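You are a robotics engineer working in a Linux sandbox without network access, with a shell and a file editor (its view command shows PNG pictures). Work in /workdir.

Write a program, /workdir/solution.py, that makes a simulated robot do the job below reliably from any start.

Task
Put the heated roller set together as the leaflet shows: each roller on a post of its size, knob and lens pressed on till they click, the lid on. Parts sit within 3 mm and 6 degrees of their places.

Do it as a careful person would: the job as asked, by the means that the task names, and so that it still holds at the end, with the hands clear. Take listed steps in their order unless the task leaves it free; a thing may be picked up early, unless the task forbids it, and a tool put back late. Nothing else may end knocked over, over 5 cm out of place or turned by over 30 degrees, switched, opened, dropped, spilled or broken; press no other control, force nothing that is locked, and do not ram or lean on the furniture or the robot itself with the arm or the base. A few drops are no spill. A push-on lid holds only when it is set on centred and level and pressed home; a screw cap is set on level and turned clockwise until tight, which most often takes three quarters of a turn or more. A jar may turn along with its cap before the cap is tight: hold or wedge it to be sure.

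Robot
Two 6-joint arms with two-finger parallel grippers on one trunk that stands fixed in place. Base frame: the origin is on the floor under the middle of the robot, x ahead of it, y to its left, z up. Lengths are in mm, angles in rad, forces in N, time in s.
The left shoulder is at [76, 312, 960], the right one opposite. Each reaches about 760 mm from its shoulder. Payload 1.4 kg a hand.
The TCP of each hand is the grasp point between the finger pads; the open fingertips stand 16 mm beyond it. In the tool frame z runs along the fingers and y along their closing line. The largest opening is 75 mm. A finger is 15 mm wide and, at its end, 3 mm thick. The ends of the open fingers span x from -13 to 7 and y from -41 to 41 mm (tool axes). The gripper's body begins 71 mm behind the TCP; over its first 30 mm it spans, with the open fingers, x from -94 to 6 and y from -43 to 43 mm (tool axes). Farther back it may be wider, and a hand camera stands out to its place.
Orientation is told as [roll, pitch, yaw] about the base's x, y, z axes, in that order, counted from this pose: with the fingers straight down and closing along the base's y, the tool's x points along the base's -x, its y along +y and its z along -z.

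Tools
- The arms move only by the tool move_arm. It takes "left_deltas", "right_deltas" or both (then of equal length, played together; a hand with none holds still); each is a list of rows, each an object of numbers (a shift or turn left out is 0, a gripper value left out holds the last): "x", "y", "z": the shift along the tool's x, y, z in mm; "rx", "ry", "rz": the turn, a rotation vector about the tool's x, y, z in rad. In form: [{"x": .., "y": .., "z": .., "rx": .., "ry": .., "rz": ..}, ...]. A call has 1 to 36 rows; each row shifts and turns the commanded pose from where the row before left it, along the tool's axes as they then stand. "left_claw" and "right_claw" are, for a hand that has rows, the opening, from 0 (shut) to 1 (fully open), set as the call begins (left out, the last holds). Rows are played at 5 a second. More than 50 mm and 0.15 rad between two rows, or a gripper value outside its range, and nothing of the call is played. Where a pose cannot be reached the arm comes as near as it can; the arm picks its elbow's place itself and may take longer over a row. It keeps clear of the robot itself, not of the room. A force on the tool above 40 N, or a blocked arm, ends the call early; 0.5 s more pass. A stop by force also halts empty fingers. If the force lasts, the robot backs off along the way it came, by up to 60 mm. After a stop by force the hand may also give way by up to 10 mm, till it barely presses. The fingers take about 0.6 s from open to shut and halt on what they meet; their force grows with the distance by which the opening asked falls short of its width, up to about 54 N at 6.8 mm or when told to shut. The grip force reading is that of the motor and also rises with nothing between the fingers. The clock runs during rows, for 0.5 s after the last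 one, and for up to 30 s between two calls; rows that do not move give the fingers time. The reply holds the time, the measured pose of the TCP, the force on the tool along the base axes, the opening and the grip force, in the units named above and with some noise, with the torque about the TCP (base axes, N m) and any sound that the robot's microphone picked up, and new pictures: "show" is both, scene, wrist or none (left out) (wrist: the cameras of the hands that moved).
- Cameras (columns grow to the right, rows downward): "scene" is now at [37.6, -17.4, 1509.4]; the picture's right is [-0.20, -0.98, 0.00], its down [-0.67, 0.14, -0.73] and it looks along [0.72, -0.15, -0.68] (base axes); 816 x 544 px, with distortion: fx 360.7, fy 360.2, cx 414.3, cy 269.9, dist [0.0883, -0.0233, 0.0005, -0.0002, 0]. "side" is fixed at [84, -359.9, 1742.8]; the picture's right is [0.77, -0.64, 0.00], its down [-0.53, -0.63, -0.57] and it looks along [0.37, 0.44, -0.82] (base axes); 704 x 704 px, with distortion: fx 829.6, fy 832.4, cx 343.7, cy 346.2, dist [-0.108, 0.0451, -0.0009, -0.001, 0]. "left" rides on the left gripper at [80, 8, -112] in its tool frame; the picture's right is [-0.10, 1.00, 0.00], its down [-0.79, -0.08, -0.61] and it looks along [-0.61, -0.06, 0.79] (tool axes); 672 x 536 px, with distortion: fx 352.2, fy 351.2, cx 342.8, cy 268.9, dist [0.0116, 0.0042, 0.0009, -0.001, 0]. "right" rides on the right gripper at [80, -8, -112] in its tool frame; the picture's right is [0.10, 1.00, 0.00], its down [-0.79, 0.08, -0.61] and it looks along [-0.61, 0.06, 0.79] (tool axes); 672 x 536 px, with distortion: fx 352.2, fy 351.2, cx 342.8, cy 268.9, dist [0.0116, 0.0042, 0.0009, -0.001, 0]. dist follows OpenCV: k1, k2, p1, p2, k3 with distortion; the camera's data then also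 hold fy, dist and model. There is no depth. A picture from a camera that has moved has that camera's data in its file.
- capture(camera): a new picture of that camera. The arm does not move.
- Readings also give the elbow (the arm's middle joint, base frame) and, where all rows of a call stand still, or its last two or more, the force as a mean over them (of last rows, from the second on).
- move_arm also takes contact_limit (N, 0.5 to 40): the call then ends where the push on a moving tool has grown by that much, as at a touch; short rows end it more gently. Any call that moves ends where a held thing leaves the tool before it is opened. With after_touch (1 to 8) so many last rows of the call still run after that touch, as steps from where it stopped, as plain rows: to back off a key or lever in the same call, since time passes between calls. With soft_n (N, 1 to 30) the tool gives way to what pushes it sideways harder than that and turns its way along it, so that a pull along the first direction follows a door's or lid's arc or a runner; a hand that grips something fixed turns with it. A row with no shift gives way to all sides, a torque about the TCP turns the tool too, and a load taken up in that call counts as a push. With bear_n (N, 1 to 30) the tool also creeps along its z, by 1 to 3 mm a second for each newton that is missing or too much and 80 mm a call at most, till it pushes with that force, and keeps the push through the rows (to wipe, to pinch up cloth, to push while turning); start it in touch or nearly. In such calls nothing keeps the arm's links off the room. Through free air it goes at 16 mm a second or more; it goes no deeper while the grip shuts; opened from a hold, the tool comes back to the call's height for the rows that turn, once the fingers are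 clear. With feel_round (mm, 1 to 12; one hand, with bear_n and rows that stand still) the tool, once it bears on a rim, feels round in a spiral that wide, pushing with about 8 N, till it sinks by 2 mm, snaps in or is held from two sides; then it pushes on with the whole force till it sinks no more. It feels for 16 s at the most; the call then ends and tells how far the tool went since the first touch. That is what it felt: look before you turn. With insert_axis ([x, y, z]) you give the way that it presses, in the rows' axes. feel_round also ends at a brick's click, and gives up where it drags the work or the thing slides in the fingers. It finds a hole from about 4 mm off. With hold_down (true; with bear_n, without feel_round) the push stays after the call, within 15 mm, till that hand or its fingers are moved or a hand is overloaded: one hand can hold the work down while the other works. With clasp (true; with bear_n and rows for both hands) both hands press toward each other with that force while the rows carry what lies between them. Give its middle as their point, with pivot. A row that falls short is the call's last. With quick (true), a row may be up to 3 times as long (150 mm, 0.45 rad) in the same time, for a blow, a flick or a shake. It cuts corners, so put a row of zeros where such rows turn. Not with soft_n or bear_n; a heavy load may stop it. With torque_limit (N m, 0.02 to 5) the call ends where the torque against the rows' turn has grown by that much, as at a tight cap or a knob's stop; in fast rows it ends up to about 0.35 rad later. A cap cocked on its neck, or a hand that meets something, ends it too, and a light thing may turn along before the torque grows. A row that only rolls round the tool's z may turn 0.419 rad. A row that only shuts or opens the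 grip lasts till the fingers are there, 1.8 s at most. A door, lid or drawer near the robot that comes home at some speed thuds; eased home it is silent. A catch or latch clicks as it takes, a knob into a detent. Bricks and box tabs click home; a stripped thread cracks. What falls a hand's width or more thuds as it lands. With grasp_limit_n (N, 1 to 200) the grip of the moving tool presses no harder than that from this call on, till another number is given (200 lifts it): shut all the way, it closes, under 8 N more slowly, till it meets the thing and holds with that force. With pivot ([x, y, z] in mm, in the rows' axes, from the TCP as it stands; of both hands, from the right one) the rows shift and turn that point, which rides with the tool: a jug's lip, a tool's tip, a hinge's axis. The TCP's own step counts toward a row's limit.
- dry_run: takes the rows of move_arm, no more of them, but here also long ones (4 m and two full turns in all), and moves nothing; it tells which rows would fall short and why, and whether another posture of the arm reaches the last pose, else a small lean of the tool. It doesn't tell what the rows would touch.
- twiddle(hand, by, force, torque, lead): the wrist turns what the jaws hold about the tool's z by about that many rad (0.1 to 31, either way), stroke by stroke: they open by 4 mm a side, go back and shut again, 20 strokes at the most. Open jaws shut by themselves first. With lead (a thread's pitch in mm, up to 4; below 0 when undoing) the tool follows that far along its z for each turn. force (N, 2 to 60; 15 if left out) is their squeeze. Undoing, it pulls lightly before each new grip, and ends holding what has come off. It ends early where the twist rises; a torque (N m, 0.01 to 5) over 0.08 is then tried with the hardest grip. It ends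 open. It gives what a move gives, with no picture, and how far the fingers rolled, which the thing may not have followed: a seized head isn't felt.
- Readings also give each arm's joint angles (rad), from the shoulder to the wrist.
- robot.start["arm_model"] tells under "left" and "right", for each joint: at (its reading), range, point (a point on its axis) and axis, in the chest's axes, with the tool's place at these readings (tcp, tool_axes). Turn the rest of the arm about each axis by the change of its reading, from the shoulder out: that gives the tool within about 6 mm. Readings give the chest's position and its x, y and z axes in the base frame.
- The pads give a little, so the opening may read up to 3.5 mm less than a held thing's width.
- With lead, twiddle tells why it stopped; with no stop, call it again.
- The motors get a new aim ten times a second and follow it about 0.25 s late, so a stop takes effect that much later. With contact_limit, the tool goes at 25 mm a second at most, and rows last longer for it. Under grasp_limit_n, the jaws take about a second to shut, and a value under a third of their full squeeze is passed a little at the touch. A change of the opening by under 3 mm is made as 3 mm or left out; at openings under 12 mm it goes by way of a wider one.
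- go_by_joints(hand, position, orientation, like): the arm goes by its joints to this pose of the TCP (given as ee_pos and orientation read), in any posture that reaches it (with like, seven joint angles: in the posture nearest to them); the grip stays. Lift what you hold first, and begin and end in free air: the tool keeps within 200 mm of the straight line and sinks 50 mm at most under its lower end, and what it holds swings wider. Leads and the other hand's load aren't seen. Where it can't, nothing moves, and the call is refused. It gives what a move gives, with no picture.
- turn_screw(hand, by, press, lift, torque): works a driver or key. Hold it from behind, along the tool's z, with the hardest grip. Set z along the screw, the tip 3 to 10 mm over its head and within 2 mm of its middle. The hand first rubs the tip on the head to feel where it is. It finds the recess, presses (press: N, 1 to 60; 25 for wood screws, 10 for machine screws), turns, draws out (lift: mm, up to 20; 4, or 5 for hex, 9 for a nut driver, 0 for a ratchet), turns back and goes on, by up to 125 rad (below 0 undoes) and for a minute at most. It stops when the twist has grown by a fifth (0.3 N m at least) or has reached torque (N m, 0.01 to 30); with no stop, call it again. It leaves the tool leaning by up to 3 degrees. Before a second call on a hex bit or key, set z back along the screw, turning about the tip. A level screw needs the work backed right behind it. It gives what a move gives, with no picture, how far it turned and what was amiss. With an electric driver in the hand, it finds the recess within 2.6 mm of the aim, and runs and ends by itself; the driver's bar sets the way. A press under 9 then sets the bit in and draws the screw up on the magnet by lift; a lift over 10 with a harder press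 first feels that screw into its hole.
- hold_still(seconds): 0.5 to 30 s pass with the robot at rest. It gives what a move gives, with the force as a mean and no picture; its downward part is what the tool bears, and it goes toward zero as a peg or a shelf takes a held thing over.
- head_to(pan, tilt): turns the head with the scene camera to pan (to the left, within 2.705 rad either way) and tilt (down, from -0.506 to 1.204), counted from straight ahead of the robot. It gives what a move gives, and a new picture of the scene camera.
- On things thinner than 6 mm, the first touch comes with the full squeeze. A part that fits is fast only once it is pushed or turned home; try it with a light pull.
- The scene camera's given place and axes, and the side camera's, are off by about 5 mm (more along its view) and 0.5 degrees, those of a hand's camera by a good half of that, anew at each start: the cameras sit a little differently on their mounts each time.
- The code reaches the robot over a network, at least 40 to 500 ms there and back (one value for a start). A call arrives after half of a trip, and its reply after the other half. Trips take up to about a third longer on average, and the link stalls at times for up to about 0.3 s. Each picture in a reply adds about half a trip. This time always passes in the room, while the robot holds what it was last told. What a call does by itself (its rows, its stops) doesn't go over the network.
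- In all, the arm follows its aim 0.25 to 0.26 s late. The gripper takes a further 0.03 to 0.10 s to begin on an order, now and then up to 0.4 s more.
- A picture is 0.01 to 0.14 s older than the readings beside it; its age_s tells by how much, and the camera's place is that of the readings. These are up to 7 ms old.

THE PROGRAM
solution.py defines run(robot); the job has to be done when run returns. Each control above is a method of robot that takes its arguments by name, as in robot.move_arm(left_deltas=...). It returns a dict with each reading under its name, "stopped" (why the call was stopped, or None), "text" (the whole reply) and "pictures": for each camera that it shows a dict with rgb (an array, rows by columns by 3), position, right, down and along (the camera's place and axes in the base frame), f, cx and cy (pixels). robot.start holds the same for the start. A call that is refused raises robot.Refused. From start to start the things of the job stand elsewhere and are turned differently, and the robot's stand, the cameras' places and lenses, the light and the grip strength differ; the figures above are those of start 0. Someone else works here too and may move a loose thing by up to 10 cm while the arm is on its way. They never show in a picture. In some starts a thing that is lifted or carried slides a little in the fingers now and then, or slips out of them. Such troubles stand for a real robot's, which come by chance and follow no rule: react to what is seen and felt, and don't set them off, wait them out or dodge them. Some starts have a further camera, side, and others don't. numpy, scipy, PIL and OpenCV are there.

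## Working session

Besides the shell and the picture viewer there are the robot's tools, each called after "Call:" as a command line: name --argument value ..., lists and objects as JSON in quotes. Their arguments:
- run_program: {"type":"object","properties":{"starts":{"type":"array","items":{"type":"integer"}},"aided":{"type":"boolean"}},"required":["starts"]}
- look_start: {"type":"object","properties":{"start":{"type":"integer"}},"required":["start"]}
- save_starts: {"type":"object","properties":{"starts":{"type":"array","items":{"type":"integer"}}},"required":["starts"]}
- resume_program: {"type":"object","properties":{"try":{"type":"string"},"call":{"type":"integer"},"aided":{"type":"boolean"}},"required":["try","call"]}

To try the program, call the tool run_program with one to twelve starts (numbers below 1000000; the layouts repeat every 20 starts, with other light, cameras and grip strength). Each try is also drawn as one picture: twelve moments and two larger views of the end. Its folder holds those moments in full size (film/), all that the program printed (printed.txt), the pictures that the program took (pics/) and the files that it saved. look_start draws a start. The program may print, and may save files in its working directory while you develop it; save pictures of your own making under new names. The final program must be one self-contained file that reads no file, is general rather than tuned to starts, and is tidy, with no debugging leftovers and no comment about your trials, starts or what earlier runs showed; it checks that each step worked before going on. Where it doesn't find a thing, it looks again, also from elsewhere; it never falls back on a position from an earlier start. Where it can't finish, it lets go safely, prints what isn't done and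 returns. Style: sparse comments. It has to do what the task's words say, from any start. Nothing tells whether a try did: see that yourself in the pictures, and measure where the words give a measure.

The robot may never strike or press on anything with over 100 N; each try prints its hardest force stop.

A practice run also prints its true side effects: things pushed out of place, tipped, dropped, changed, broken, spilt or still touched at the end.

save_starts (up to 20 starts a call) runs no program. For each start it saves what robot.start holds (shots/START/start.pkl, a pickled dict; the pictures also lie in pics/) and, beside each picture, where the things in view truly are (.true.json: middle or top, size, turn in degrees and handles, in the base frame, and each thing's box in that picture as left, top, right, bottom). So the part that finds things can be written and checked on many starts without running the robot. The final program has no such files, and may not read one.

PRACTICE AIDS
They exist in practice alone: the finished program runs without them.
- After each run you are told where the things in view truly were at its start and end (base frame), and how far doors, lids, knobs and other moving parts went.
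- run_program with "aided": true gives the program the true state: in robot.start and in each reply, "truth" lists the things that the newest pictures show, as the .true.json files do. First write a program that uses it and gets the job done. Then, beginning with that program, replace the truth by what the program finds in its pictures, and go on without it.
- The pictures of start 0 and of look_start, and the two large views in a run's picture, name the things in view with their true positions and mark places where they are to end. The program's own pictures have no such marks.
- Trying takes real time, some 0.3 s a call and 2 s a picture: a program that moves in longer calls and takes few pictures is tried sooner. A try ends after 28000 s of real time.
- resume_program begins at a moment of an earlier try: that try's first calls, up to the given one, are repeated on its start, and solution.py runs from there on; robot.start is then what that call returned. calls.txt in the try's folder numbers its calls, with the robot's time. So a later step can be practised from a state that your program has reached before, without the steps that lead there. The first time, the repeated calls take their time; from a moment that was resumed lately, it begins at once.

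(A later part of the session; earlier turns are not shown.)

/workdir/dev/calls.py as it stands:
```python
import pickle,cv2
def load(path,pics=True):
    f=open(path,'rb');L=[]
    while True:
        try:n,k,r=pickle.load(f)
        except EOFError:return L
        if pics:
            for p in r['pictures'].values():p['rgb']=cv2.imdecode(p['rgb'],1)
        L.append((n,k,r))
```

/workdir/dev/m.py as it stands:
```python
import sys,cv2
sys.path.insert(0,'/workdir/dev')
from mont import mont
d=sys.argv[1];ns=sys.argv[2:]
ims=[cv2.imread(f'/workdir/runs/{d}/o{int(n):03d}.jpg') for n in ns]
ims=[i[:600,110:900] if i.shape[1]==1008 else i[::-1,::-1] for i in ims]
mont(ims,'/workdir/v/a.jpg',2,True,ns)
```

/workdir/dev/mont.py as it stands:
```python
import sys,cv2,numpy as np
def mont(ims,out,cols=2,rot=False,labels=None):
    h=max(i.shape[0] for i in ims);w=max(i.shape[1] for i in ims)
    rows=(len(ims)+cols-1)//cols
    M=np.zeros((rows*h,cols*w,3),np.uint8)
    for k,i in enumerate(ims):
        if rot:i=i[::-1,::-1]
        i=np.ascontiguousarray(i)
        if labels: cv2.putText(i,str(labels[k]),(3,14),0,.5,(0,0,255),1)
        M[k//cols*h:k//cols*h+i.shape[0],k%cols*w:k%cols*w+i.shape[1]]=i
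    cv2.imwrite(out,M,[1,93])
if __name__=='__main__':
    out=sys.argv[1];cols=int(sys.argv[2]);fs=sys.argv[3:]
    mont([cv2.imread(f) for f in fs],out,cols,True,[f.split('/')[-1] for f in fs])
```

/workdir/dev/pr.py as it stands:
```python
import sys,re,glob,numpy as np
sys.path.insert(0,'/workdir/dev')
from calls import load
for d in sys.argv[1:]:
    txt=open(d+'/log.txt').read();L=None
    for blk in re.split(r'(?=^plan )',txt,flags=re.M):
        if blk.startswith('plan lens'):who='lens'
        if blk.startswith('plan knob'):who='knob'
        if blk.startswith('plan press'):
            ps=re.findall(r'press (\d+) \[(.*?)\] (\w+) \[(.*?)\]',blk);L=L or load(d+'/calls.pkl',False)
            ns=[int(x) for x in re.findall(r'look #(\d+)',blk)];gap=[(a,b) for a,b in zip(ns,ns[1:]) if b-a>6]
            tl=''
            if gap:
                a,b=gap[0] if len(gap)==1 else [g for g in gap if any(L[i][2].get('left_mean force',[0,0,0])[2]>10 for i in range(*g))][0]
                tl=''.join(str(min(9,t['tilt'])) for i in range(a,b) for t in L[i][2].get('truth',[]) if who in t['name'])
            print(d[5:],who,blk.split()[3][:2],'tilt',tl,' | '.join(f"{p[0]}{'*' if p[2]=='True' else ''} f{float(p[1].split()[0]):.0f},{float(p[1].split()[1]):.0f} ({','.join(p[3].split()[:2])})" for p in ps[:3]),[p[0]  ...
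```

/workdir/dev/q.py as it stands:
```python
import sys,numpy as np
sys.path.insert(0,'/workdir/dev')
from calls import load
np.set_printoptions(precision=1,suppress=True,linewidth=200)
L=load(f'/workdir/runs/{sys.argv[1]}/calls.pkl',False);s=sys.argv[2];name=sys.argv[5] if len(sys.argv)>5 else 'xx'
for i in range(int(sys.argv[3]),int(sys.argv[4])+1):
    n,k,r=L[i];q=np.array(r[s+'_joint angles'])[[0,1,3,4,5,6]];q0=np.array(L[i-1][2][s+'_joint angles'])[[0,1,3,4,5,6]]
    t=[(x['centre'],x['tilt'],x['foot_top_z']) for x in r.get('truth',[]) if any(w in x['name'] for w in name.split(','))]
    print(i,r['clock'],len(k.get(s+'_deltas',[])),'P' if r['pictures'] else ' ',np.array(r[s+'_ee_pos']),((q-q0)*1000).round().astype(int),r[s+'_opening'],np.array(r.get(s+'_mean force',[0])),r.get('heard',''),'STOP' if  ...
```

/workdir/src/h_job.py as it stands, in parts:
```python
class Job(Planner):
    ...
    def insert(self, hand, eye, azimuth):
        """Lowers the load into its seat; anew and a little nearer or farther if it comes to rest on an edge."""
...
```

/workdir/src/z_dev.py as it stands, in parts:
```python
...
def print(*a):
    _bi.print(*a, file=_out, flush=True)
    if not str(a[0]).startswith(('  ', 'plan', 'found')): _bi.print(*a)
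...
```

```bash
cd /workdir; python3 - <<'E'
import sys,cv2
sys.path.insert(0,'dev')
from mont import mont
ns=(291,294,317,321)
ims=[cv2.resize(cv2.imread(f'runs/014_start21/o{n:03d}.jpg')[::-1,::-1],None,fx=.75,fy=.75,interpolation=cv2.INTER_AREA) for n in ns]
mont(ims,'v/a.jpg',2,False,ns)
E
python3 dev/q.py 014_start21 right 315 340 xx | cut -c1-200; awk '/#317/,0' runs/014_start21/log.txt | cut -c1-200; python3 dev/q.py 014_start23 left 339 352 lid | cut -c1-200;  python3 dev/q.py 014_start23 right 339 352 xx | cut -c1-200; sed -n 180,200p runs/014_start23/log.txt | cut -c1-200
```

```text
315 706.5 0   [ 251.8 -366.4  997.9] [0 0 0 0 0 0] 75.0 [1.2 0.1 0.4]   []
316 711.7 22   [495.5  -6.2 985.5] [  848  1014 -1307  -119  -159    -5] 75.0 [-0.   0.5  0. ]   []
317 712.5 1 P [497.8  -4.6 986.6] [  0   0   0 -11  -2   0] 75.0 [4.6 2.6 1.9]   []
318 714.6 0   [496.8  -5.1 984.6] [ 0  0  9 -1  0  0] 75.0 [4.2 2.5 1.4]   []
319 716.0 0   [496.7  -5.1 984.6] [ 0 -1  0  0  0  0] 75.0 [4.2 2.4 1.5]   []
320 717.2 0   [496.7  -5.  984.7] [0 0 0 0 0 0] 75.0 [4.2 2.7 1.6]   []
321 718.1 1 P [496.6  -5.  984.7] [0 0 1 0 0 0] 75.0 [4.  2.  1.9]   []
322 720.2 0   [496.5  -5.  984.8] [0 0 0 0 0 0] 75.0 [4.  2.4 1.8]   []
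323 722.8 0   [496.4  -4.9 984.8] [2 0 0 0 0 0] 75.0 [3.5 2.2 1.3]   []
324 723.6 1 P [496.4  -4.9 984.9] [ 0 -2  0  0  0  0] 75.0 [3.8 2.3 1.4]   []
325 725.2 0   [496.3  -4.9 984.9] [0 0 2 0 0 0] 75.0 [3.8 2.4 1.3]   []
326 726.4 0   [496.3  -4.9 985. ] [0 0 0 0 0 0] 75.0 [3.7 1.9 1.4]   []
327 727.6 0   [496.2  -4.7 984.9] [0 0 0 0 0 0] 75.0 [3.6 2.  1.4]   []
328 728.5 1 P [496.2  -4.7 985. ] [0 0 0 0 0 0] 75.0 [3.4 2.4 1.2]   []
329 730.3 0   [496.1  -4.7 985. ] [0 0 0 0 0 0] 75.0 [3.5 1.9 1.3]   []
330 731.7 0   [496.1  -4.6 985.1] [ 0 -2  0 -2  0  0] 75.0 [3.2 2.3 1.2]   []
331 733.3 0   [496.   -4.6 985.2] [0 0 2 0 0 0] 75.0 [3.3 2.1 1.5]   []
332 734.1 1 P [496.   -4.6 985.2] [0 0 0 0 0 0] 75.0 [3.  1.9 0.9]   []
333 737.0 0   [495.9  -4.5 985.3] [0 0 0 0 0 0] 75.0 [3.1 1.9 1.3]   []
334 739.0 0   [495.9  -4.5 985.4] [0 0 0 0 0 0] 75.0 [3.  1.8 1.1]   []
335 741.0 0   [496.1  -4.7 985.6] [0 0 0 0 0 0] 75.0 [3.  1.9 0.9]   []
336 741.8 1 P [496.1  -4.7 985.6] [ 0 -2  0  0  0  0] 75.0 [2.7 1.7 1.1]   []
337 747.3 0   [496.   -4.6 985.9] [ 0  0  2  0 -2 -2] 75.0 [2.9 1.9 0.9]   []
338 752.6 22   [ 268.8 -374.5 1008.1] [ -873 -1000  1237   106   145   -18] 75.0 [ 1.6 -0.5  1.4]   []
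    look #317 r [-27.3  12.1  -7.4   0.2  -8.1  -3.6] [-3.2  1.1 -2.5] hea:18/0.7 lar:16/0.9 med:22/0.7 sma:24/1.0 pin:11/0.5 len:9/0.6 kno:19/0.9 lid:156/0.7 | err [ 0.9  0.1 -0.9] tilt 2/2.4
     took turn_camera 132 281
    look #321 r [-19.2  13.8  -0.7  -0.1  -5.5  -3.6] [5.1 2.2 2.3] hea:18/0.7 lar:16/0.9 med:24/0.8 sma:26/1.0 pin:12/0.5 len:9/0.8 kno:18/0.9 lid:151/0.7 | err [ 0.8  0.8 -0. ] tilt 1/0.9
    align [ 1.2  0.2 -0.5] 0.0
    dipped [ 0.4 -0.9 -8.8]
    look #324 r [-18.9  14.2  -0.5  -0.   -5.6  -3.6] [5.5 2.6 2.4] hea:18/0.8 len:9/0.8 kno:18/0.9 lid:137/0.8 | err [ 0.7  0.9 -0.2] tilt 0/0.6
    align [-0.8  2.1  0.4] 0.1
    look #328 r [-18.9  14.4  -0.4   0.   -5.6  -3.6] [5.5 2.8 2.4] hea:18/0.8 len:9/0.7 kno:18/0.9 lid:138/0.8 | err [-0.   1.4  0.1] tilt 1/0.6
    align [0.8 0.  0.6] 0.0
    dipped [-0.8  0.2 -8.8]
    down [ 0.1 -3.1  0.1] [0.  0.2] [0.6 0.4 4.1]
    look #332 r [-19.1  14.7  -0.4   0.   -5.6  -3.6] [5.5 3.  2.4] hea:18/0.8 len:9/0.6 kno:19/1.0 lid:59/0.8 | err [-0.4  0.1 -0.8] tilt 1/0.2
    corners 1.0894915206484597
    seated? [ 0.6 -1.1  0.7] [0.  0.2] -0.5 (np.int64(59), np.float64(0.7796610169491526))
    look #336 r [-19.2  14.9  -0.5   0.   -5.7  -3.6] [5.4 3.1 2.4] hea:18/0.9 len:9/0.4 kno:19/0.9 lid:135/0.9
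    seated? [ 1.8  0.2 -0.6] [0.2 0.2] -0.5 (np.int64(135), np.float64(0.9333333333333333))
    seated? [ 1.8  0.2 -0.6] [0.2 0.2] -0.5 (np.int64(135), np.float64(0.9333333333333333))
The roller set is put together.
calls 338 clock 752.6 real 1633 cpu 162
339 756.4 1 P [537.7 -68.2 832.3] [0 0 0 0 0 0] 69.5 [ 0.2 -0.6  3. ]   [([542.0, -77.0, 793.0], 0, [748.0, 838.0])]
340 761.5 21   [651.4 161.8 956. ] [-444  120 -729  597  -91 -119] 69.5 [0]   [([658.0, 157.0, 915.0], 1, [868.0, 962.0])]
341 766.7 0   [645.6 162.7 942.9] [ -1  25 -14  33  -5  -2] 69.5 [-1.2  0.1 -0.6]   [([652.0, 157.0, 905.0], 3, [856.0, 954.0])]
342 767.5 0 P [645.6 162.7 942.9] [0 0 0 0 0 0] 69.5 [-1.1  0.1 -1. ]   [([653.0, 157.0, 905.0], 3, [856.0, 954.0])]
343 769.9 5   [640.4 165.8 931.2] [  -2 -231  509 -320    2   -8] 69.5 [ 5.1 -1.3  0.7]   [([645.0, 160.0, 891.0], 1, [845.0, 938.0])]
344 771.3 4   [638.9 165.5 932.4] [  0  39 -87  76  -4   0] 69.5 [-6.4  1.3 -2.7]   [([643.0, 160.0, 893.0], 2, [845.0, 941.0])]
345 773.0 4   [649.1 164.9 944.3] [   0  115 -262  137   11    0] 69.5 [-1.7  0.4 -0.9]   [([654.0, 159.0, 906.0], 1, [858.0, 953.0])]
346 774.3 3   [644.8 163.1 920.6] [  7 -37 156 -90   3  -6] 69.5 [ 3.9 -0.3 -1.4]   [([649.0, 161.0, 880.0], 3, [830.0, 930.0])]
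347 776.0 5   [646.  162.  940.2] [   2   72 -217  138    5    9] 69.5 [-0.7  0.6 -0.6]   [([651.0, 159.0, 901.0], 2, [852.0, 950.0])]
348 777.3 3   [640.5 163.8 935.9] [  0  17 -31  43   0  -7] 69.5 [-3.2  0.7 -1.5]   [([645.0, 161.0, 897.0], 4, [845.0, 948.0])]
349 778.1 0 P [640.5 163.7 935.9] [0 0 0 0 0 0] 69.5 [-2.1  0.4 -1.1]   [([645.0, 161.0, 897.0], 4, [845.0, 948.0])]
350 780.5 5   [642.8 165.7 935.7] [  1 -28  61 -45  18 -14] 69.5 [-0.2  0.1 -1.7]   [([648.0, 165.0, 896.0], 4, [843.0, 949.0])]
351 782.0 4   [641.9 158.7 930.6] [ 14 -10  40 -30   9   9] 69.5 [ 1.   0.  -0.8]   [([647.0, 157.0, 891.0], 4, [838.0, 944.0])]
352 783.4 4   [644.8 163.  909.8] [ -5 -11 103 -82  14  -4] 69.5 [ 3.2 -0.5 -0. ]   [([649.0, 159.0, 871.0], 5, [817.0, 925.0])]
339 756.4 0 P [ 290.4 -361.4 1016.8] [0 0 0 0 0 0] 75.0 [-1.7  1.1 -1.2]   []
340 761.5 0   [ 290.6 -361.4 1017. ] [ 0  0 -1  0  0  0] 75.0 [0]   []
341 766.7 22   [ 516.    10.1 1002. ] [ 813  812 -903 -418 -134    5] 75.0 [-4.2 -2.9 -1.9]   []
342 767.5 1 P [ 515.9   10.1 1002. ] [0 0 0 1 0 0] 75.0 [-4.6 -3.5 -2.4]   []
343 769.9 0   [ 515.9   10.2 1002.1] [0 0 0 0 0 0] 75.0 [-4.3 -2.8 -2.1]   []
344 771.3 0   [ 515.9   10.3 1002.2] [ 0  0 -1  0  0  0] 75.0 [-4.4 -3.  -2.5]   []
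345 773.0 0   [ 515.9   10.4 1002.2] [0 0 0 0 0 0] 75.0 [-4.1 -2.5 -2. ]   []
346 774.3 0   [ 516.    10.5 1002.3] [0 0 0 0 0 0] 75.0 [-4.3 -2.5 -2.1]   []
347 776.0 0   [ 516.    10.5 1002.3] [ 0  2 -2  0  0  0] 75.0 [-3.9 -2.8 -2. ]   []
348 777.3 0   [ 516.    10.6 1002.4] [0 0 0 0 0 0] 75.0 [-4.1 -2.3 -1.7]   []
349 778.1 1 P [ 516.1   10.8 1002.6] [0 0 0 0 0 0] 75.0 [-4.  -2.3 -2. ]   []
350 780.5 0   [ 516.1   10.9 1002.6] [ 0  0 -2  2  0  0] 75.0 [-3.6 -2.4 -2. ]   []
351 782.0 0   [ 516.1   11.  1002.7] [0 0 0 0 0 0] 75.0 [-3.9 -2.5 -1.7]   []
352 783.4 0   [ 516.2   11.  1002.7] [ 0  0  0  0  0 -2] 75.0 [-3.8 -2.3 -1.8]   []
    seated? [ 1.1  0.8 -0.3] [-1.6 -4.7] 47.0 (np.int64(20), np.float64(1.0))
    seated? [0.2 0.  0.2] [ 0.  -0.7] 0.1 (np.int64(21), np.float64(1.0))
plan knob right 2.0 [48.  19.7 39.4] False
    look #252 r [ 3.4 -4.1  1.9  0.4  0.8 -0.1] [-0.1 -0.4  0.7] lar:3/0.7 med:25/0.8 med:22/0.8 sma:19/0.4 sma:42/0.4 pin:29/0.6 kno:63/0.8 lid:167/0.7
    look #254 r [ 2.9 -4.5  2.1  0.4  0.8 -0.2] [-0.5 -0.7  0.8] lar:2/1.0 med:8/0.6 med:18/1.0 sma:6/0.3 sma:28/0.9 pin:26/0.8 kno:65/0.7 lid:148/0.7
    align [ 0.8 -2.7 -0.5] None
    grasp miss [ 0.1 -0.7 -1. ]
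    opening 24.8
    look #257 r [ 3.5 -4.7  0.9  0.8  0.7 -0.2] [-0.3 -1.  -0.2] lar:2/1.0 med:5/0.6 med:17/1.0 sma:3/0.0 sma:29/0.9 pin:24/0.7 kno:45/0.5 lid:93/0.9
    look #259 r [ 6.8 -6.9  4.1  0.6  1.  -0.4] [ 1.2 -1.7  2.1] hea:20/1.0 lar:7/0.0 lar:35/1.0 med:4/1.0 med:41/0.8 sma:21/1.0 sma:49/0.6 pin:43/0.0 len:13/0.8 kno:43/0.7 | err [ 2.   2.3 -1.2] tilt
   #260 STOPPED stopped in row 4 (right hand): the force on the tool passed its limit at 40 N (the readings are from after the stop); the commanded pose is now the me
Trying again: the right arm was held up.
    look #262 r [ 3.9 -3.5  1.3  0.5  0.5 -0.1] [-0.7  0.5  0.3] med:12/0.1 med:3/1.0 sma:6/0.3 sma:31/0.8 pin:23/0.6 kno:43/0.8 lid:158/0.8 | err [ 0.7  0.4 -1.2] tilt 2/0.4
    down [-5.6  0.4 -1.4] [0.3 0. ] [2.1 0.5 2. ]
    look #268 r [ 4.6 -4.2  1.9  0.4  0.5 -0.1] [-0.  -0.2  1.1] med:16/0.2 med:17/0.8 sma:16/0.2 sma:33/0.7 pin:24/0.5 kno:62/1.0 lid:163/0.9
    look #271 l [-3.7 -0.9  0.1 -3.2 -3.   3.4] [-0.3  0.6  0.7] hea:18/0.9 lar:41/1.0 lar:69/0.9 med:4/1.0 med:54/0.9 sma:21/0.7 pin:30/0.5 len:13/0.8 kno:23/1.0 lid:106/0.9
plan knob left 2.4 [ 52.  -48.8 -21. ] False
    look #273 l [-2.4 -5.5  2.7 -2.6 -2.5  3.6] [1.1 0.3 2.4] kno:63/1.0 lid:101/0.9
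    look #275 l [-3.1 -5.7  2.2 -2.5 -2.4  3.5] [0.6 0.2 2.1] kno:65/1.0 lid:95/0.9
    align [ 0.  -1.6  3.7] None
    grasp miss [ 0.5 -0.1  1.1]Traceback (most recent call last):
  File "/workdir/dev/q.py", line 7, in <module>
    n,k,r=L[i];q=np.array(r[s+'_joint angles'])[[0,1,3,4,5,6]];q0=np.array(L[i-1][2][s+'_joint angles'])[[0,1,3,4,5,6]]
          ~^^^
IndexError: list index out of range
```

View /workdir/v/a.jpg

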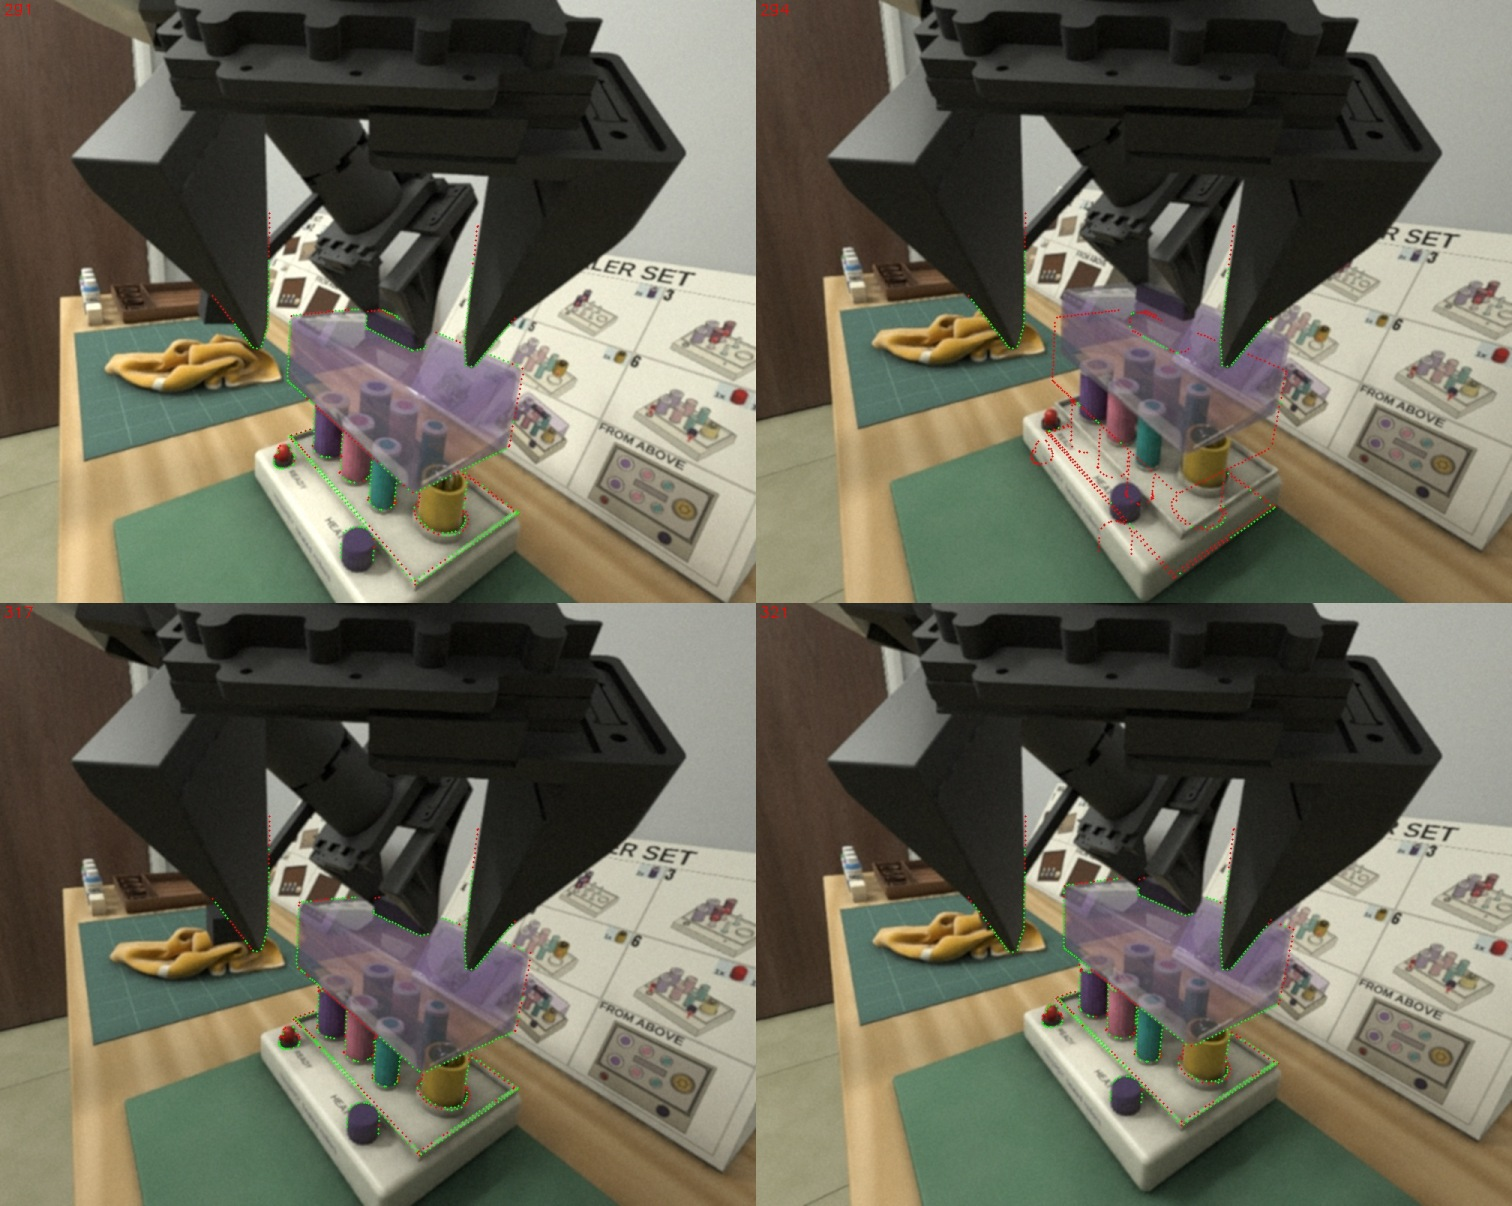

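```bash
cd /workdir; python3 - <<'E'
import sys,numpy as np
sys.path.insert(0,'dev')
from calls import load
np.set_printoptions(precision=3,suppress=True,linewidth=200)
for run,s,rg in (('014_start21','right',[290,291,292,293,294,316,317,318,321]),('014_start23','left',range(339,356)),('014_start23','right',range(256,263))):
    L=load(f'runs/{run}/calls.pkl',False)
    print(np.array(L[0][2]['arm_model'][s]['range']).T)
    for i in rg:
        n,k,r=L[i];print(i,r['clock'],len(k.get(s+'_deltas',[])),np.array(r[s+'_joint angles']),r[s+'_ee_pos'],r[s+'_orientation'],r[s+'_elbow'],[p.get('age_s') for p in r['pictures'].values()],r['text'][:90].replace('\n',' '))
E
```

```text
[[-2.583 -1.536  0.     0.035 -1.536  0.035 -2.059]
 [ 3.019  2.059  0.     3.054  1.536  3.107  2.059]]
290 646.7 23 [ 0.564  0.885  0.     0.538  1.241  1.408 -0.23 ] [498.7, -2.2, 990.5] [0.04, -0.501, 0.824] [249.9, -180.1, 1127.1] [] clock: 646.7 left_ee_pos: [641.9, 163.2, 954.9] left_orientation: [-0.052, -0.78, 0.047] l
291 647.5 1 [ 0.564  0.885  0.     0.538  1.236  1.408 -0.23 ] [499.5, -1.6, 991.0] [0.039, -0.506, 0.824] [249.0, -180.1, 1126.9] [0.027] clock: 647.5 left_ee_pos: [641.9, 163.2, 954.9] left_orientation: [-0.052, -0.78, 0.047] l
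292 650.3 0 [ 0.564  0.883  0.     0.546  1.236  1.408 -0.23 ] [498.6, -1.9, 988.4] [0.042, -0.499, 0.824] [249.0, -180.0, 1128.0] [] clock: 650.3 left_ee_pos: [644.3, 160.0, 943.6] left_orientation: [-0.056, -0.797, 0.038] 
293 651.8 0 [ 0.565  0.883  0.     0.548  1.236  1.407 -0.23 ] [498.5, -1.8, 988.4] [0.042, -0.499, 0.824] [249.0, -180.0, 1128.0] [] clock: 651.8 left_ee_pos: [648.6, 161.8, 947.8] left_orientation: [-0.053, -0.787, 0.035] 
294 652.6 1 [ 0.565  0.883  0.     0.548  1.236  1.407 -0.23 ] [498.4, -1.8, 988.5] [0.042, -0.499, 0.824] [249.0, -180.0, 1128.0] [0.043] clock: 652.6 left_ee_pos: [648.6, 161.9, 947.8] left_orientation: [-0.053, -0.787, 0.035] 
316 711.7 22 [ 0.56   0.874  0.     0.569  1.241  1.407 -0.23 ] [495.5, -6.2, 985.5] [0.048, -0.48, 0.817] [249.0, -182.0, 1129.0] [] clock: 711.7 left_ee_pos: [644.3, 159.8, 946.3] left_orientation: [-0.047, -0.909, 0.033] 
317 712.5 1 [ 0.56   0.874  0.     0.569  1.23   1.405 -0.23 ] [497.8, -4.6, 986.6] [0.046, -0.492, 0.819] [247.9, -182.2, 1129.1] [0.024] clock: 712.5 left_ee_pos: [644.3, 159.8, 946.3] left_orientation: [-0.047, -0.909, 0.033] 
318 714.6 0 [ 0.56   0.874  0.     0.578  1.229  1.405 -0.23 ] [496.8, -5.1, 984.6] [0.047, -0.485, 0.819] [248.1, -181.9, 1129.9] [] clock: 714.6 left_ee_pos: [644.4, 162.5, 936.9] left_orientation: [-0.037, -0.929, 0.033] 
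321 718.1 1 [ 0.56   0.873  0.     0.579  1.229  1.405 -0.23 ] [496.6, -5.0, 984.7] [0.047, -0.485, 0.819] [248.1, -181.9, 1129.9] [0.025] clock: 718.1 left_ee_pos: [650.8, 161.1, 942.6] left_orientation: [-0.036, -0.936, 0.033] 
[[-2.583 -1.536  0.     0.035 -1.536  0.035 -2.059]
 [ 3.019  2.059  0.     3.054  1.536  3.107  2.059]]
339 756.4 1 [0.688 1.002 0.    1.026 0.454 1.775 0.358] [537.7, -68.2, 832.3] [-0.084, -0.68, -0.23] [247.1, 145.9, 1102.0] [0.032] clock: 756.4 left_ee_pos: [537.7, -68.2, 832.3] left_orientation: [-0.084, -0.68, -0.23] l
340 761.5 21 [0.244 1.122 0.    0.297 1.051 1.684 0.239] [651.4, 161.8, 956.0] [-0.08, -0.675, 0.063] [310.1, 237.9, 1073.9] [] clock: 761.5 left_ee_pos: [651.4, 161.8, 956.0] left_orientation: [-0.08, -0.675, 0.063] l
341 766.7 0 [0.243 1.147 0.    0.283 1.084 1.679 0.237] [645.6, 162.7, 942.9] [-0.066, -0.634, 0.053] [313.2, 237.0, 1068.8] [] clock: 766.7 left_ee_pos: [645.6, 162.7, 942.9] left_orientation: [-0.066, -0.634, 0.053] 
342 767.5 0 [0.243 1.147 0.    0.283 1.084 1.679 0.237] [645.6, 162.7, 942.9] [-0.066, -0.634, 0.053] [313.2, 237.0, 1068.8] [0.044] clock: 767.5 left_ee_pos: [645.6, 162.7, 942.9] left_orientation: [-0.066, -0.634, 0.053] 
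343 769.9 5 [0.241 0.916 0.    0.792 0.764 1.681 0.229] [640.4, 165.8, 931.2] [-0.073, -0.672, 0.053] [283.0, 245.0, 1121.0] [] clock: 769.9 left_ee_pos: [640.4, 165.8, 931.2] left_orientation: [-0.073, -0.672, 0.053] 
344 771.3 4 [0.241 0.955 0.    0.705 0.84  1.677 0.229] [638.9, 165.5, 932.4] [-0.066, -0.646, 0.045] [289.0, 244.0, 1113.1] [] clock: 771.3 left_ee_pos: [638.9, 165.5, 932.4] left_orientation: [-0.066, -0.646, 0.045] 
345 773.0 4 [0.241 1.07  0.    0.443 0.977 1.688 0.229] [649.1, 164.9, 944.3] [-0.059, -0.66, 0.049] [304.0, 240.1, 1087.1] [] clock: 773.0 left_ee_pos: [649.1, 164.9, 944.3] left_orientation: [-0.059, -0.66, 0.049] l
346 774.3 3 [0.248 1.033 0.    0.599 0.887 1.691 0.223] [644.8, 163.1, 920.6] [-0.044, -0.633, 0.03] [299.1, 240.1, 1095.1] [] clock: 774.3 left_ee_pos: [644.8, 163.1, 920.6] left_orientation: [-0.044, -0.633, 0.03] l
347 776.0 5 [0.25  1.105 0.    0.382 1.025 1.696 0.232] [646.0, 162.0, 940.2] [-0.047, -0.64, 0.04] [307.9, 236.8, 1078.9] [] clock: 776.0 left_ee_pos: [646.0, 162.0, 940.2] left_orientation: [-0.047, -0.64, 0.04] le
348 777.3 3 [0.25  1.122 0.    0.351 1.068 1.696 0.225] [640.5, 163.8, 935.9] [-0.031, -0.611, 0.024] [310.1, 236.2, 1074.9] [] clock: 777.3 left_ee_pos: [640.5, 163.8, 935.9] left_orientation: [-0.031, -0.611, 0.024] 
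349 778.1 0 [0.25  1.122 0.    0.351 1.068 1.696 0.225] [640.5, 163.7, 935.9] [-0.031, -0.611, 0.024] [310.1, 236.2, 1074.9] [0.037] clock: 778.1 left_ee_pos: [640.5, 163.7, 935.9] left_orientation: [-0.031, -0.611, 0.024] 
350 780.5 5 [0.251 1.094 0.    0.412 1.023 1.714 0.211] [642.8, 165.7, 935.7] [-0.009, -0.627, 0.009] [307.1, 237.1, 1080.9] [] clock: 780.5 left_ee_pos: [642.8, 165.7, 935.7] left_orientation: [-0.009, -0.627, 0.009] 
351 782.0 4 [0.265 1.084 0.    0.452 0.993 1.723 0.22 ] [641.9, 158.7, 930.6] [-0.005, -0.629, 0.005] [305.2, 234.0, 1083.1] [] clock: 782.0 left_ee_pos: [641.9, 158.7, 930.6] left_orientation: [-0.005, -0.629, 0.005] 
352 783.4 4 [0.26  1.073 0.    0.555 0.911 1.737 0.216] [644.8, 163.0, 909.8] [0.014, -0.621, 0.003] [303.0, 234.9, 1085.9] [] clock: 783.4 left_ee_pos: [644.8, 163.0, 909.8] left_orientation: [0.014, -0.621, 0.003] l
353 785.5 7 [0.265 1.161 0.    0.483 0.934 1.735 0.208] [646.0, 159.8, 881.5] [0.03, -0.583, -0.019] [312.9, 230.7, 1065.0] [] clock: 785.5 left_ee_pos: [646.0, 159.8, 881.5] left_orientation: [0.03, -0.583, -0.019] l
354 791.2 0 [0.265 1.159 0.    0.485 0.934 1.733 0.208] [645.8, 159.8, 881.5] [0.028, -0.583, -0.019] [313.0, 230.9, 1065.9] [] clock: 791.2 left_ee_pos: [645.8, 159.8, 881.5] left_orientation: [0.028, -0.583, -0.019] 
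355 797.7 27 [0.649 0.876 0.    1.192 0.52  1.485 0.017] [492.8, -47.9, 838.0] [-0.096, -0.552, -0.63] [236.7, 165.1, 1129.2] [] clock: 797.7 left_ee_pos: [492.8, -47.9, 838.0] left_orientation: [-0.096, -0.552, -0.63] 
[[-2.583 -1.536  0.     0.035 -1.536  0.035 -2.059]
 [ 3.019  2.059  0.     3.054  1.536  3.107  2.059]]
256 565.3 6 [ 0.311  0.747  0.     1.944 -0.403  1.534 -0.016] [546.0, -138.9, 767.8] [0.018, -0.854, 0.335] [249.8, -238.9, 1153.9] [] clock: 565.3 left_ee_pos: [286.1, 342.1, 1015.8] left_orientation: [-0.049, -0.154, 0.052]
257 566.1 1 [ 0.311  0.747  0.     1.944 -0.405  1.534 -0.016] [546.1, -138.8, 767.8] [0.018, -0.854, 0.335] [249.8, -238.9, 1153.9] [0.025] clock: 566.1 left_ee_pos: [286.1, 342.2, 1015.8] left_orientation: [-0.049, -0.154, 0.052]
258 570.7 16 [ 0.665  1.049  0.     1.016  0.218  1.545 -0.023] [566.5, 101.4, 837.7] [0.002, -0.859, 0.698] [255.8, -145.9, 1092.2] [] clock: 570.7 left_ee_pos: [285.9, 342.2, 1015.8] left_orientation: [-0.049, -0.152, 0.052]
259 571.5 1 [ 0.665  1.051  0.     1.016  0.22   1.545 -0.023] [566.2, 101.1, 837.0] [0.0, -0.857, 0.7] [256.1, -146.2, 1091.2] [0.019] clock: 571.5 left_ee_pos: [285.9, 342.2, 1015.8] left_orientation: [-0.049, -0.152, 0.052]
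260 574.8 4 [ 0.665  1.047  0.     1.103  0.124  1.546 -0.019] [562.6, 98.0, 818.3] [0.004, -0.866, 0.693] [256.2, -147.1, 1092.0] [] clock: 574.8 left_ee_pos: [285.8, 342.1, 1015.7] left_orientation: [-0.047, -0.152, 0.052]
261 579.7 20 [ 0.222  0.513  0.     2.274 -0.538  1.548 -0.016] [498.5, -198.4, 795.5] [0.002, -0.892, 0.248] [206.0, -267.0, 1190.0] [] clock: 579.7 left_ee_pos: [285.9, 342.2, 1015.7] left_orientation: [-0.047, -0.152, 0.052]
262 580.5 1 [ 0.222  0.513  0.     2.274 -0.538  1.548 -0.016] [498.5, -198.4, 795.5] [0.002, -0.892, 0.248] [206.0, -267.0, 1190.0] [0.049] clock: 580.5 left_ee_pos: [285.8, 342.2, 1015.7] left_orientation: [-0.047, -0.152, 0.052]
```

```bash
cd /workdir; python3 - <<'E'
import sys,numpy as np
sys.path.insert(0,'dev')
from calls import load
np.set_printoptions(precision=3,suppress=True,linewidth=200)
L=load('runs/014_start23/calls.pkl',False)
for i in (257,258,259,260,261):
    n,k,r=L[i];print(i,[ {a:round(b,3) for a,b in d.items()} for d in k.get('right_deltas',[])][-5:],r['right_force'],r['right_ft_torque'],r['right_opening'],[(t['name'],t['centre'],t['tilt']) for t in r.get('truth',[]) if any(w in t['name'] for w in('knob','heater','cup'))])
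print(L[260][2]['text'])
E
python3 dev/m.py 014_start23 257 259
```

```text
257 [{'x': 0.0}] [-1.0, -1.3, 2.2] [-0.01, 0.03, 0.03] 24.8 [('pin cup', [655.0, 90.0, 810.0], 0), ('heat knob', [553.0, -141.0, 757.0], 0), ('roller heater', [638.0, 160.0, 791.0], 0)]
258 [{'x': np.float64(-9.409), 'y': np.float64(18.746), 'z': np.float64(10.089), 'rx': np.float64(-0.036), 'ry': np.float64(-0.0), 'rz': np.float64(-0.022)}, {'x': np.float64(-9.725), 'y': np.float64(16.073), 'z': np.float64(10.674), 'rx': np.float64(-0.023), 'ry': np.float64(0.0), 'rz': np.float64(-0.022)}, {'x': np.float64(-10.063), 'y': np.float64(15.607), 'z': np.float64(11.03), 'rx': np.float64(-0.023), 'ry': np.float64(-0.0), 'rz': np.float64(-0.022)}, {'x': 0.0}, {'x': 0.0}] [-3.8, -3.7, 0.2] [0.03, -0.02, -0.01] 24.8 [('pin cup', [655.0, 90.0, 810.0], 0), ('heat knob', [574.0, 100.0, 823.0], 1), ('roller heater', [638.0, 160.0, 791.0], 0)]
259 [{'x': 0.0}] [-5.1, -3.4, 1.2] [0.01, -0.04, -0.06] 24.8 [('pin cup', [655.0, 90.0, 810.0], 0), ('heat knob', [573.0, 100.0, 822.0], 1), ('roller heater', [638.0, 160.0, 791.0], 0)]
260 [{'x': np.float64(-8.761), 'y': np.float64(0.412), 'z': np.float64(-5.247), 'rx': np.float64(0.003), 'ry': np.float64(-0.057), 'rz': np.float64(0.02)}, {'x': np.float64(6.473), 'y': np.float64(-2.505), 'z': np.float64(2.645), 'rx': np.float64(0.015), 'ry': np.float64(-0.02), 'rz': np.float64(0.004)}, {'x': 0.0}, {'x': 0.0}] [-2.4, -2.1, -1.1] [0.02, -0.02, 0.0] 24.8 [('pin cup', [655.0, 90.0, 810.0], 0), ('heat knob', [569.0, 97.0, 803.0], 1), ('roller heater', [638.0, 160.0, 791.0], 0)]
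261 [{'x': np.float64(25.562), 'y': np.float64(0.102), 'z': np.float64(14.145), 'rx': np.float64(-0.001), 'ry': np.float64(0.032), 'rz': np.float64(0.001)}, {'x': np.float64(11.936), 'y': np.float64(-0.045), 'z': np.float64(9.325), 'rx': np.float64(0.0), 'ry': np.float64(-0.0), 'rz': np.float64(-0.0)}, {'x': np.float64(11.919), 'y': np.float64(-0.046), 'z': np.float64(9.338), 'rx': np.float64(0.0), 'ry': np.float64(-0.0), 'rz': np.float64(-0.0)}, {'x': 0.0}, {'x': 0.0}] [-0.4, 0.0, 0.5] [-0.04, 0.05, -0.02] 24.8 [('pin cup', [655.0, 90.0, 810.0], 0), ('heat knob', [506.0, -199.0, 785.0], 2), ('roller heater', [638.0, 160.0, 791.0], 0)]
clock: 574.8
left_ee_pos: [285.8, 342.1, 1015.7]
left_orientation: [-0.047, -0.152, 0.052]
left_force: [0.2, -0.6, -0.3]
left_mean force: [1.77, -0.27, 0.21]
left_ft_torque: [-0.01, -0.03, -0.03]
left_opening: 0.0
left_grasp_force: 39.5
left_joint angles: [-0.206, -0.117, 0.0, 1.777, 1.337, 1.501, -0.154]
left_elbow: [50.1, 297.9, 1222.1]
right_ee_pos: [562.6, 98.0, 818.3]
right_orientation: [0.004, -0.866, 0.693]
right_force: [-2.4, -2.1, -1.1]
right_mean force: [-0.99, -0.6, 6.07]
right_ft_torque: [0.02, -0.02, 0.0]
right_opening: 24.8
right_grasp_force: 54.8
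right_joint angles: [0.665, 1.047, 0.0, 1.103, 0.124, 1.546, -0.019]
right_elbow: [256.2, -147.1, 1092.0]
right joints allow a turn about the tool's z of: [2.094, -2.094]
chest position: [-0.1, 0.0, 960.1]
chest axes: [[1.0, 0.0, 0.0], [0.0, 1.0, 0.0], [0.0, 0.0, 1.0]]
head pan, tilt: [0.044, 0.909]
stops so far: 2, the hardest at 40 N
stopped in row 4 (right hand): the force on the tool passed its limit at 40 N (the readings are from after the stop); the commanded pose is now the measured one
```

View /workdir/v/a.jpg

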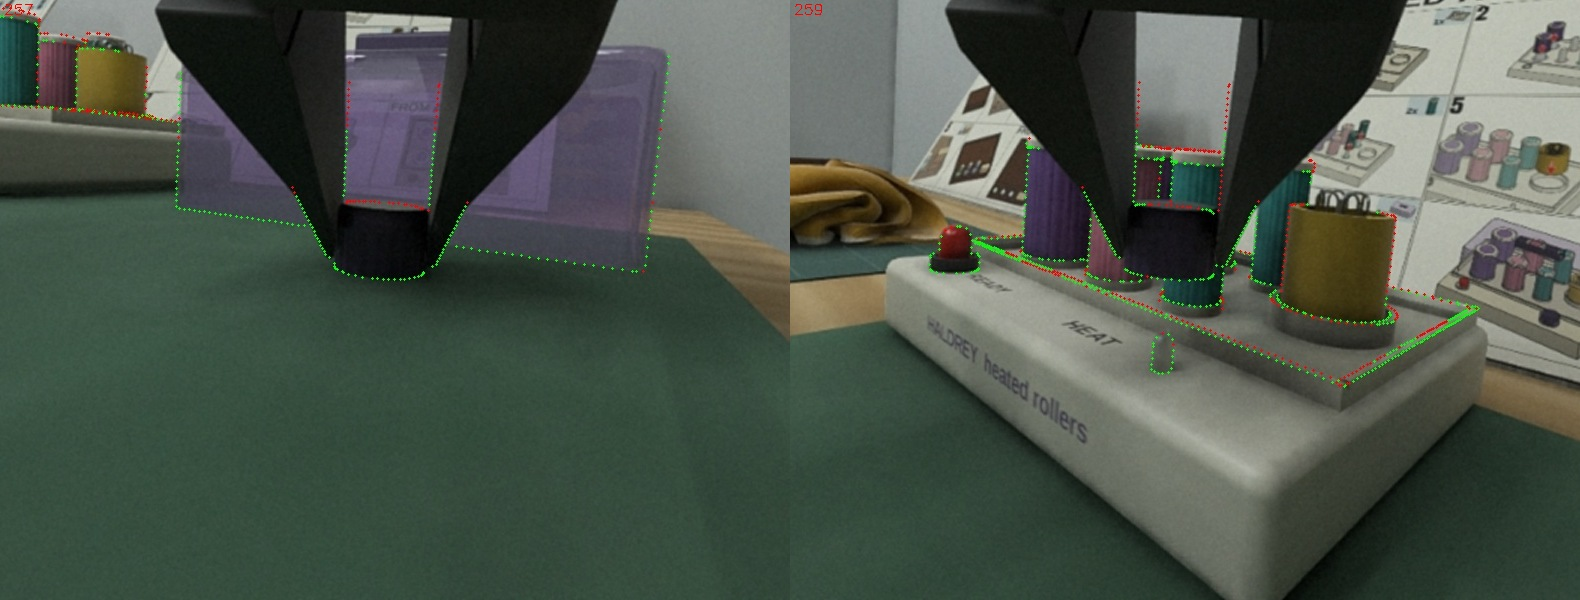

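```bash
cd /workdir; python3 dev/pr.py runs/014_start* runs/013_start* 2>&1 | grep lens | cut -c1-190
```

```text
014_start20 lens 20 tilt 002176500 5 f2,-0 (0.,-0.5) | 17 f-1,-0 (-3.1,-1.1) | 23 f-1,0 (-4.1,-1.5) ['28']
014_start21 lens 20 tilt 0010000 5 f0,0 (0.9,-0.2) | 17* f1,0 (0.,0.4) ['17']
014_start22 lens 20 tilt 018966500 5 f-1,0 (1.6,-0.7) | 17 f-2,1 (-2.6,-1.5) | 23 f-1,1 (-3.6,-1.5) ['28']
014_start23 lens 20 tilt 0244889990 5 f-0,0 (1.7,-1.3) | 17 f1,-0 (1.8,-0.8) | 23 f-0,-0 (-0.5,-0.4) FAIL
014_start23 lens 28 tilt 0057000 5 f-1,-0 (-0.4,0.4) | 17* f-2,-0 (-3.2,1.3) ['17']
014_start24 lens 20 tilt 0031787990 5 f-2,0 (0.1,-0.4) | 17 f-1,0 (0.8,-0.6) | 23 f-3,0 (0.1,-1.2) FAIL
014_start24 lens 28 tilt 0367787890 5 f0,0 (0.7,0.3) | 17 f-1,0 (-0.6,0.9) | 23 f-2,0 (-3.7,1.5) FAIL
014_start24 lens 20 tilt 0110400 5 f-1,-0 (-0.5,-0.8) | 17* f-1,0 (-3.2,-0.6) ['17']
014_start26 lens 20 tilt 0010400 5 f-1,0 (-0.4,0.) | 17* f-1,0 (-3.5,0.4) ['17']
014_start27 lens 20 tilt 0111776300 5 f1,-0 (0.,0.5) | 17 f-0,-0 (-3.4,0.8) | 23 f-1,-0 (-4.2,0.9) ['34']
014_start28 lens 24 tilt 0021200 5 f-1,0 (-2.,-0.7) | 17* f-1,1 (-4.3,-1.3) ['17']
014_start29 lens 20 tilt 0010888980 5 f-1,-0 (2.7,0.3) | 17 f1,-0 (3.8,1.4) | 23 f-3,0 (3.1,1.3) FAIL
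014_start29 lens 28 tilt 0021000 5 f0,0 (0.2,-0.9) | 17* f0,0 (-2.1,-0.6) ['17']
014_start30 lens 20 tilt 0121776300 5 f-0,0 (-2.,-1.2) | 17 f-3,0 (-5.6,-1.3) | 23 f-1,0 (-6.,-1.8) ['34']
014_start31 lens 20 tilt 0042100 5 f-0,1 (-0.8,0.1) | 17* f1,0 (-2.8,0.3) ['17']
013_start11 lens 20 tilt 0111000 5 f-0,-0 (-0.3,-0.4) | 17* f-1,-0 (-2.5,-0.9) ['17']
013_start12 lens 20 tilt 0011400 5 f-0,-0 (0.4,0.2) | 17* f1,-0 (-2.,0.8) ['17']
013_start14 lens 20 tilt 0010000 5 f-0,0 (-0.3,-0.9) | 17* f1,1 (-1.6,-1.4) ['17']
013_start16 lens 20 tilt 001176400 5 f-1,0 (-0.3,-0.5) | 17 f-2,0 (-3.6,-0.8) | 23 f-0,0 (-5.4,-0.7) ['28']
013_start18 lens 20 tilt 0010777890 5 f-1,0 (1.7,0.3) | 17 f1,-0 (2.6,0.4) | 23 f0,0 (0.3,0.7) FAIL
013_start18 lens 20 tilt 0021776300 5 f-0,0 (-0.,-1.) | 17 f-0,0 (-3.5,-0.8) | 23 f-0,0 (-4.1,-0.9) ['34']
013_start19 lens 20 tilt 0111776300 5 f-2,0 (-0.4,1.5) | 17 f1,-0 (-2.9,2.4) | 23 f-0,-0 (-4.1,1.8) ['34']
013_start8 lens 24 tilt 0131100 5 f-2,0 (0.2,-0.5) | 17* f-4,1 (-1.9,-0.9) ['17']
013_start9 lens 20 tilt 002077500 5 f-1,0 (-0.7,1.3) | 17 f0,-0 (-3.9,2.4) | 23 f-1,-0 (-4.,3.1) ['28']
```

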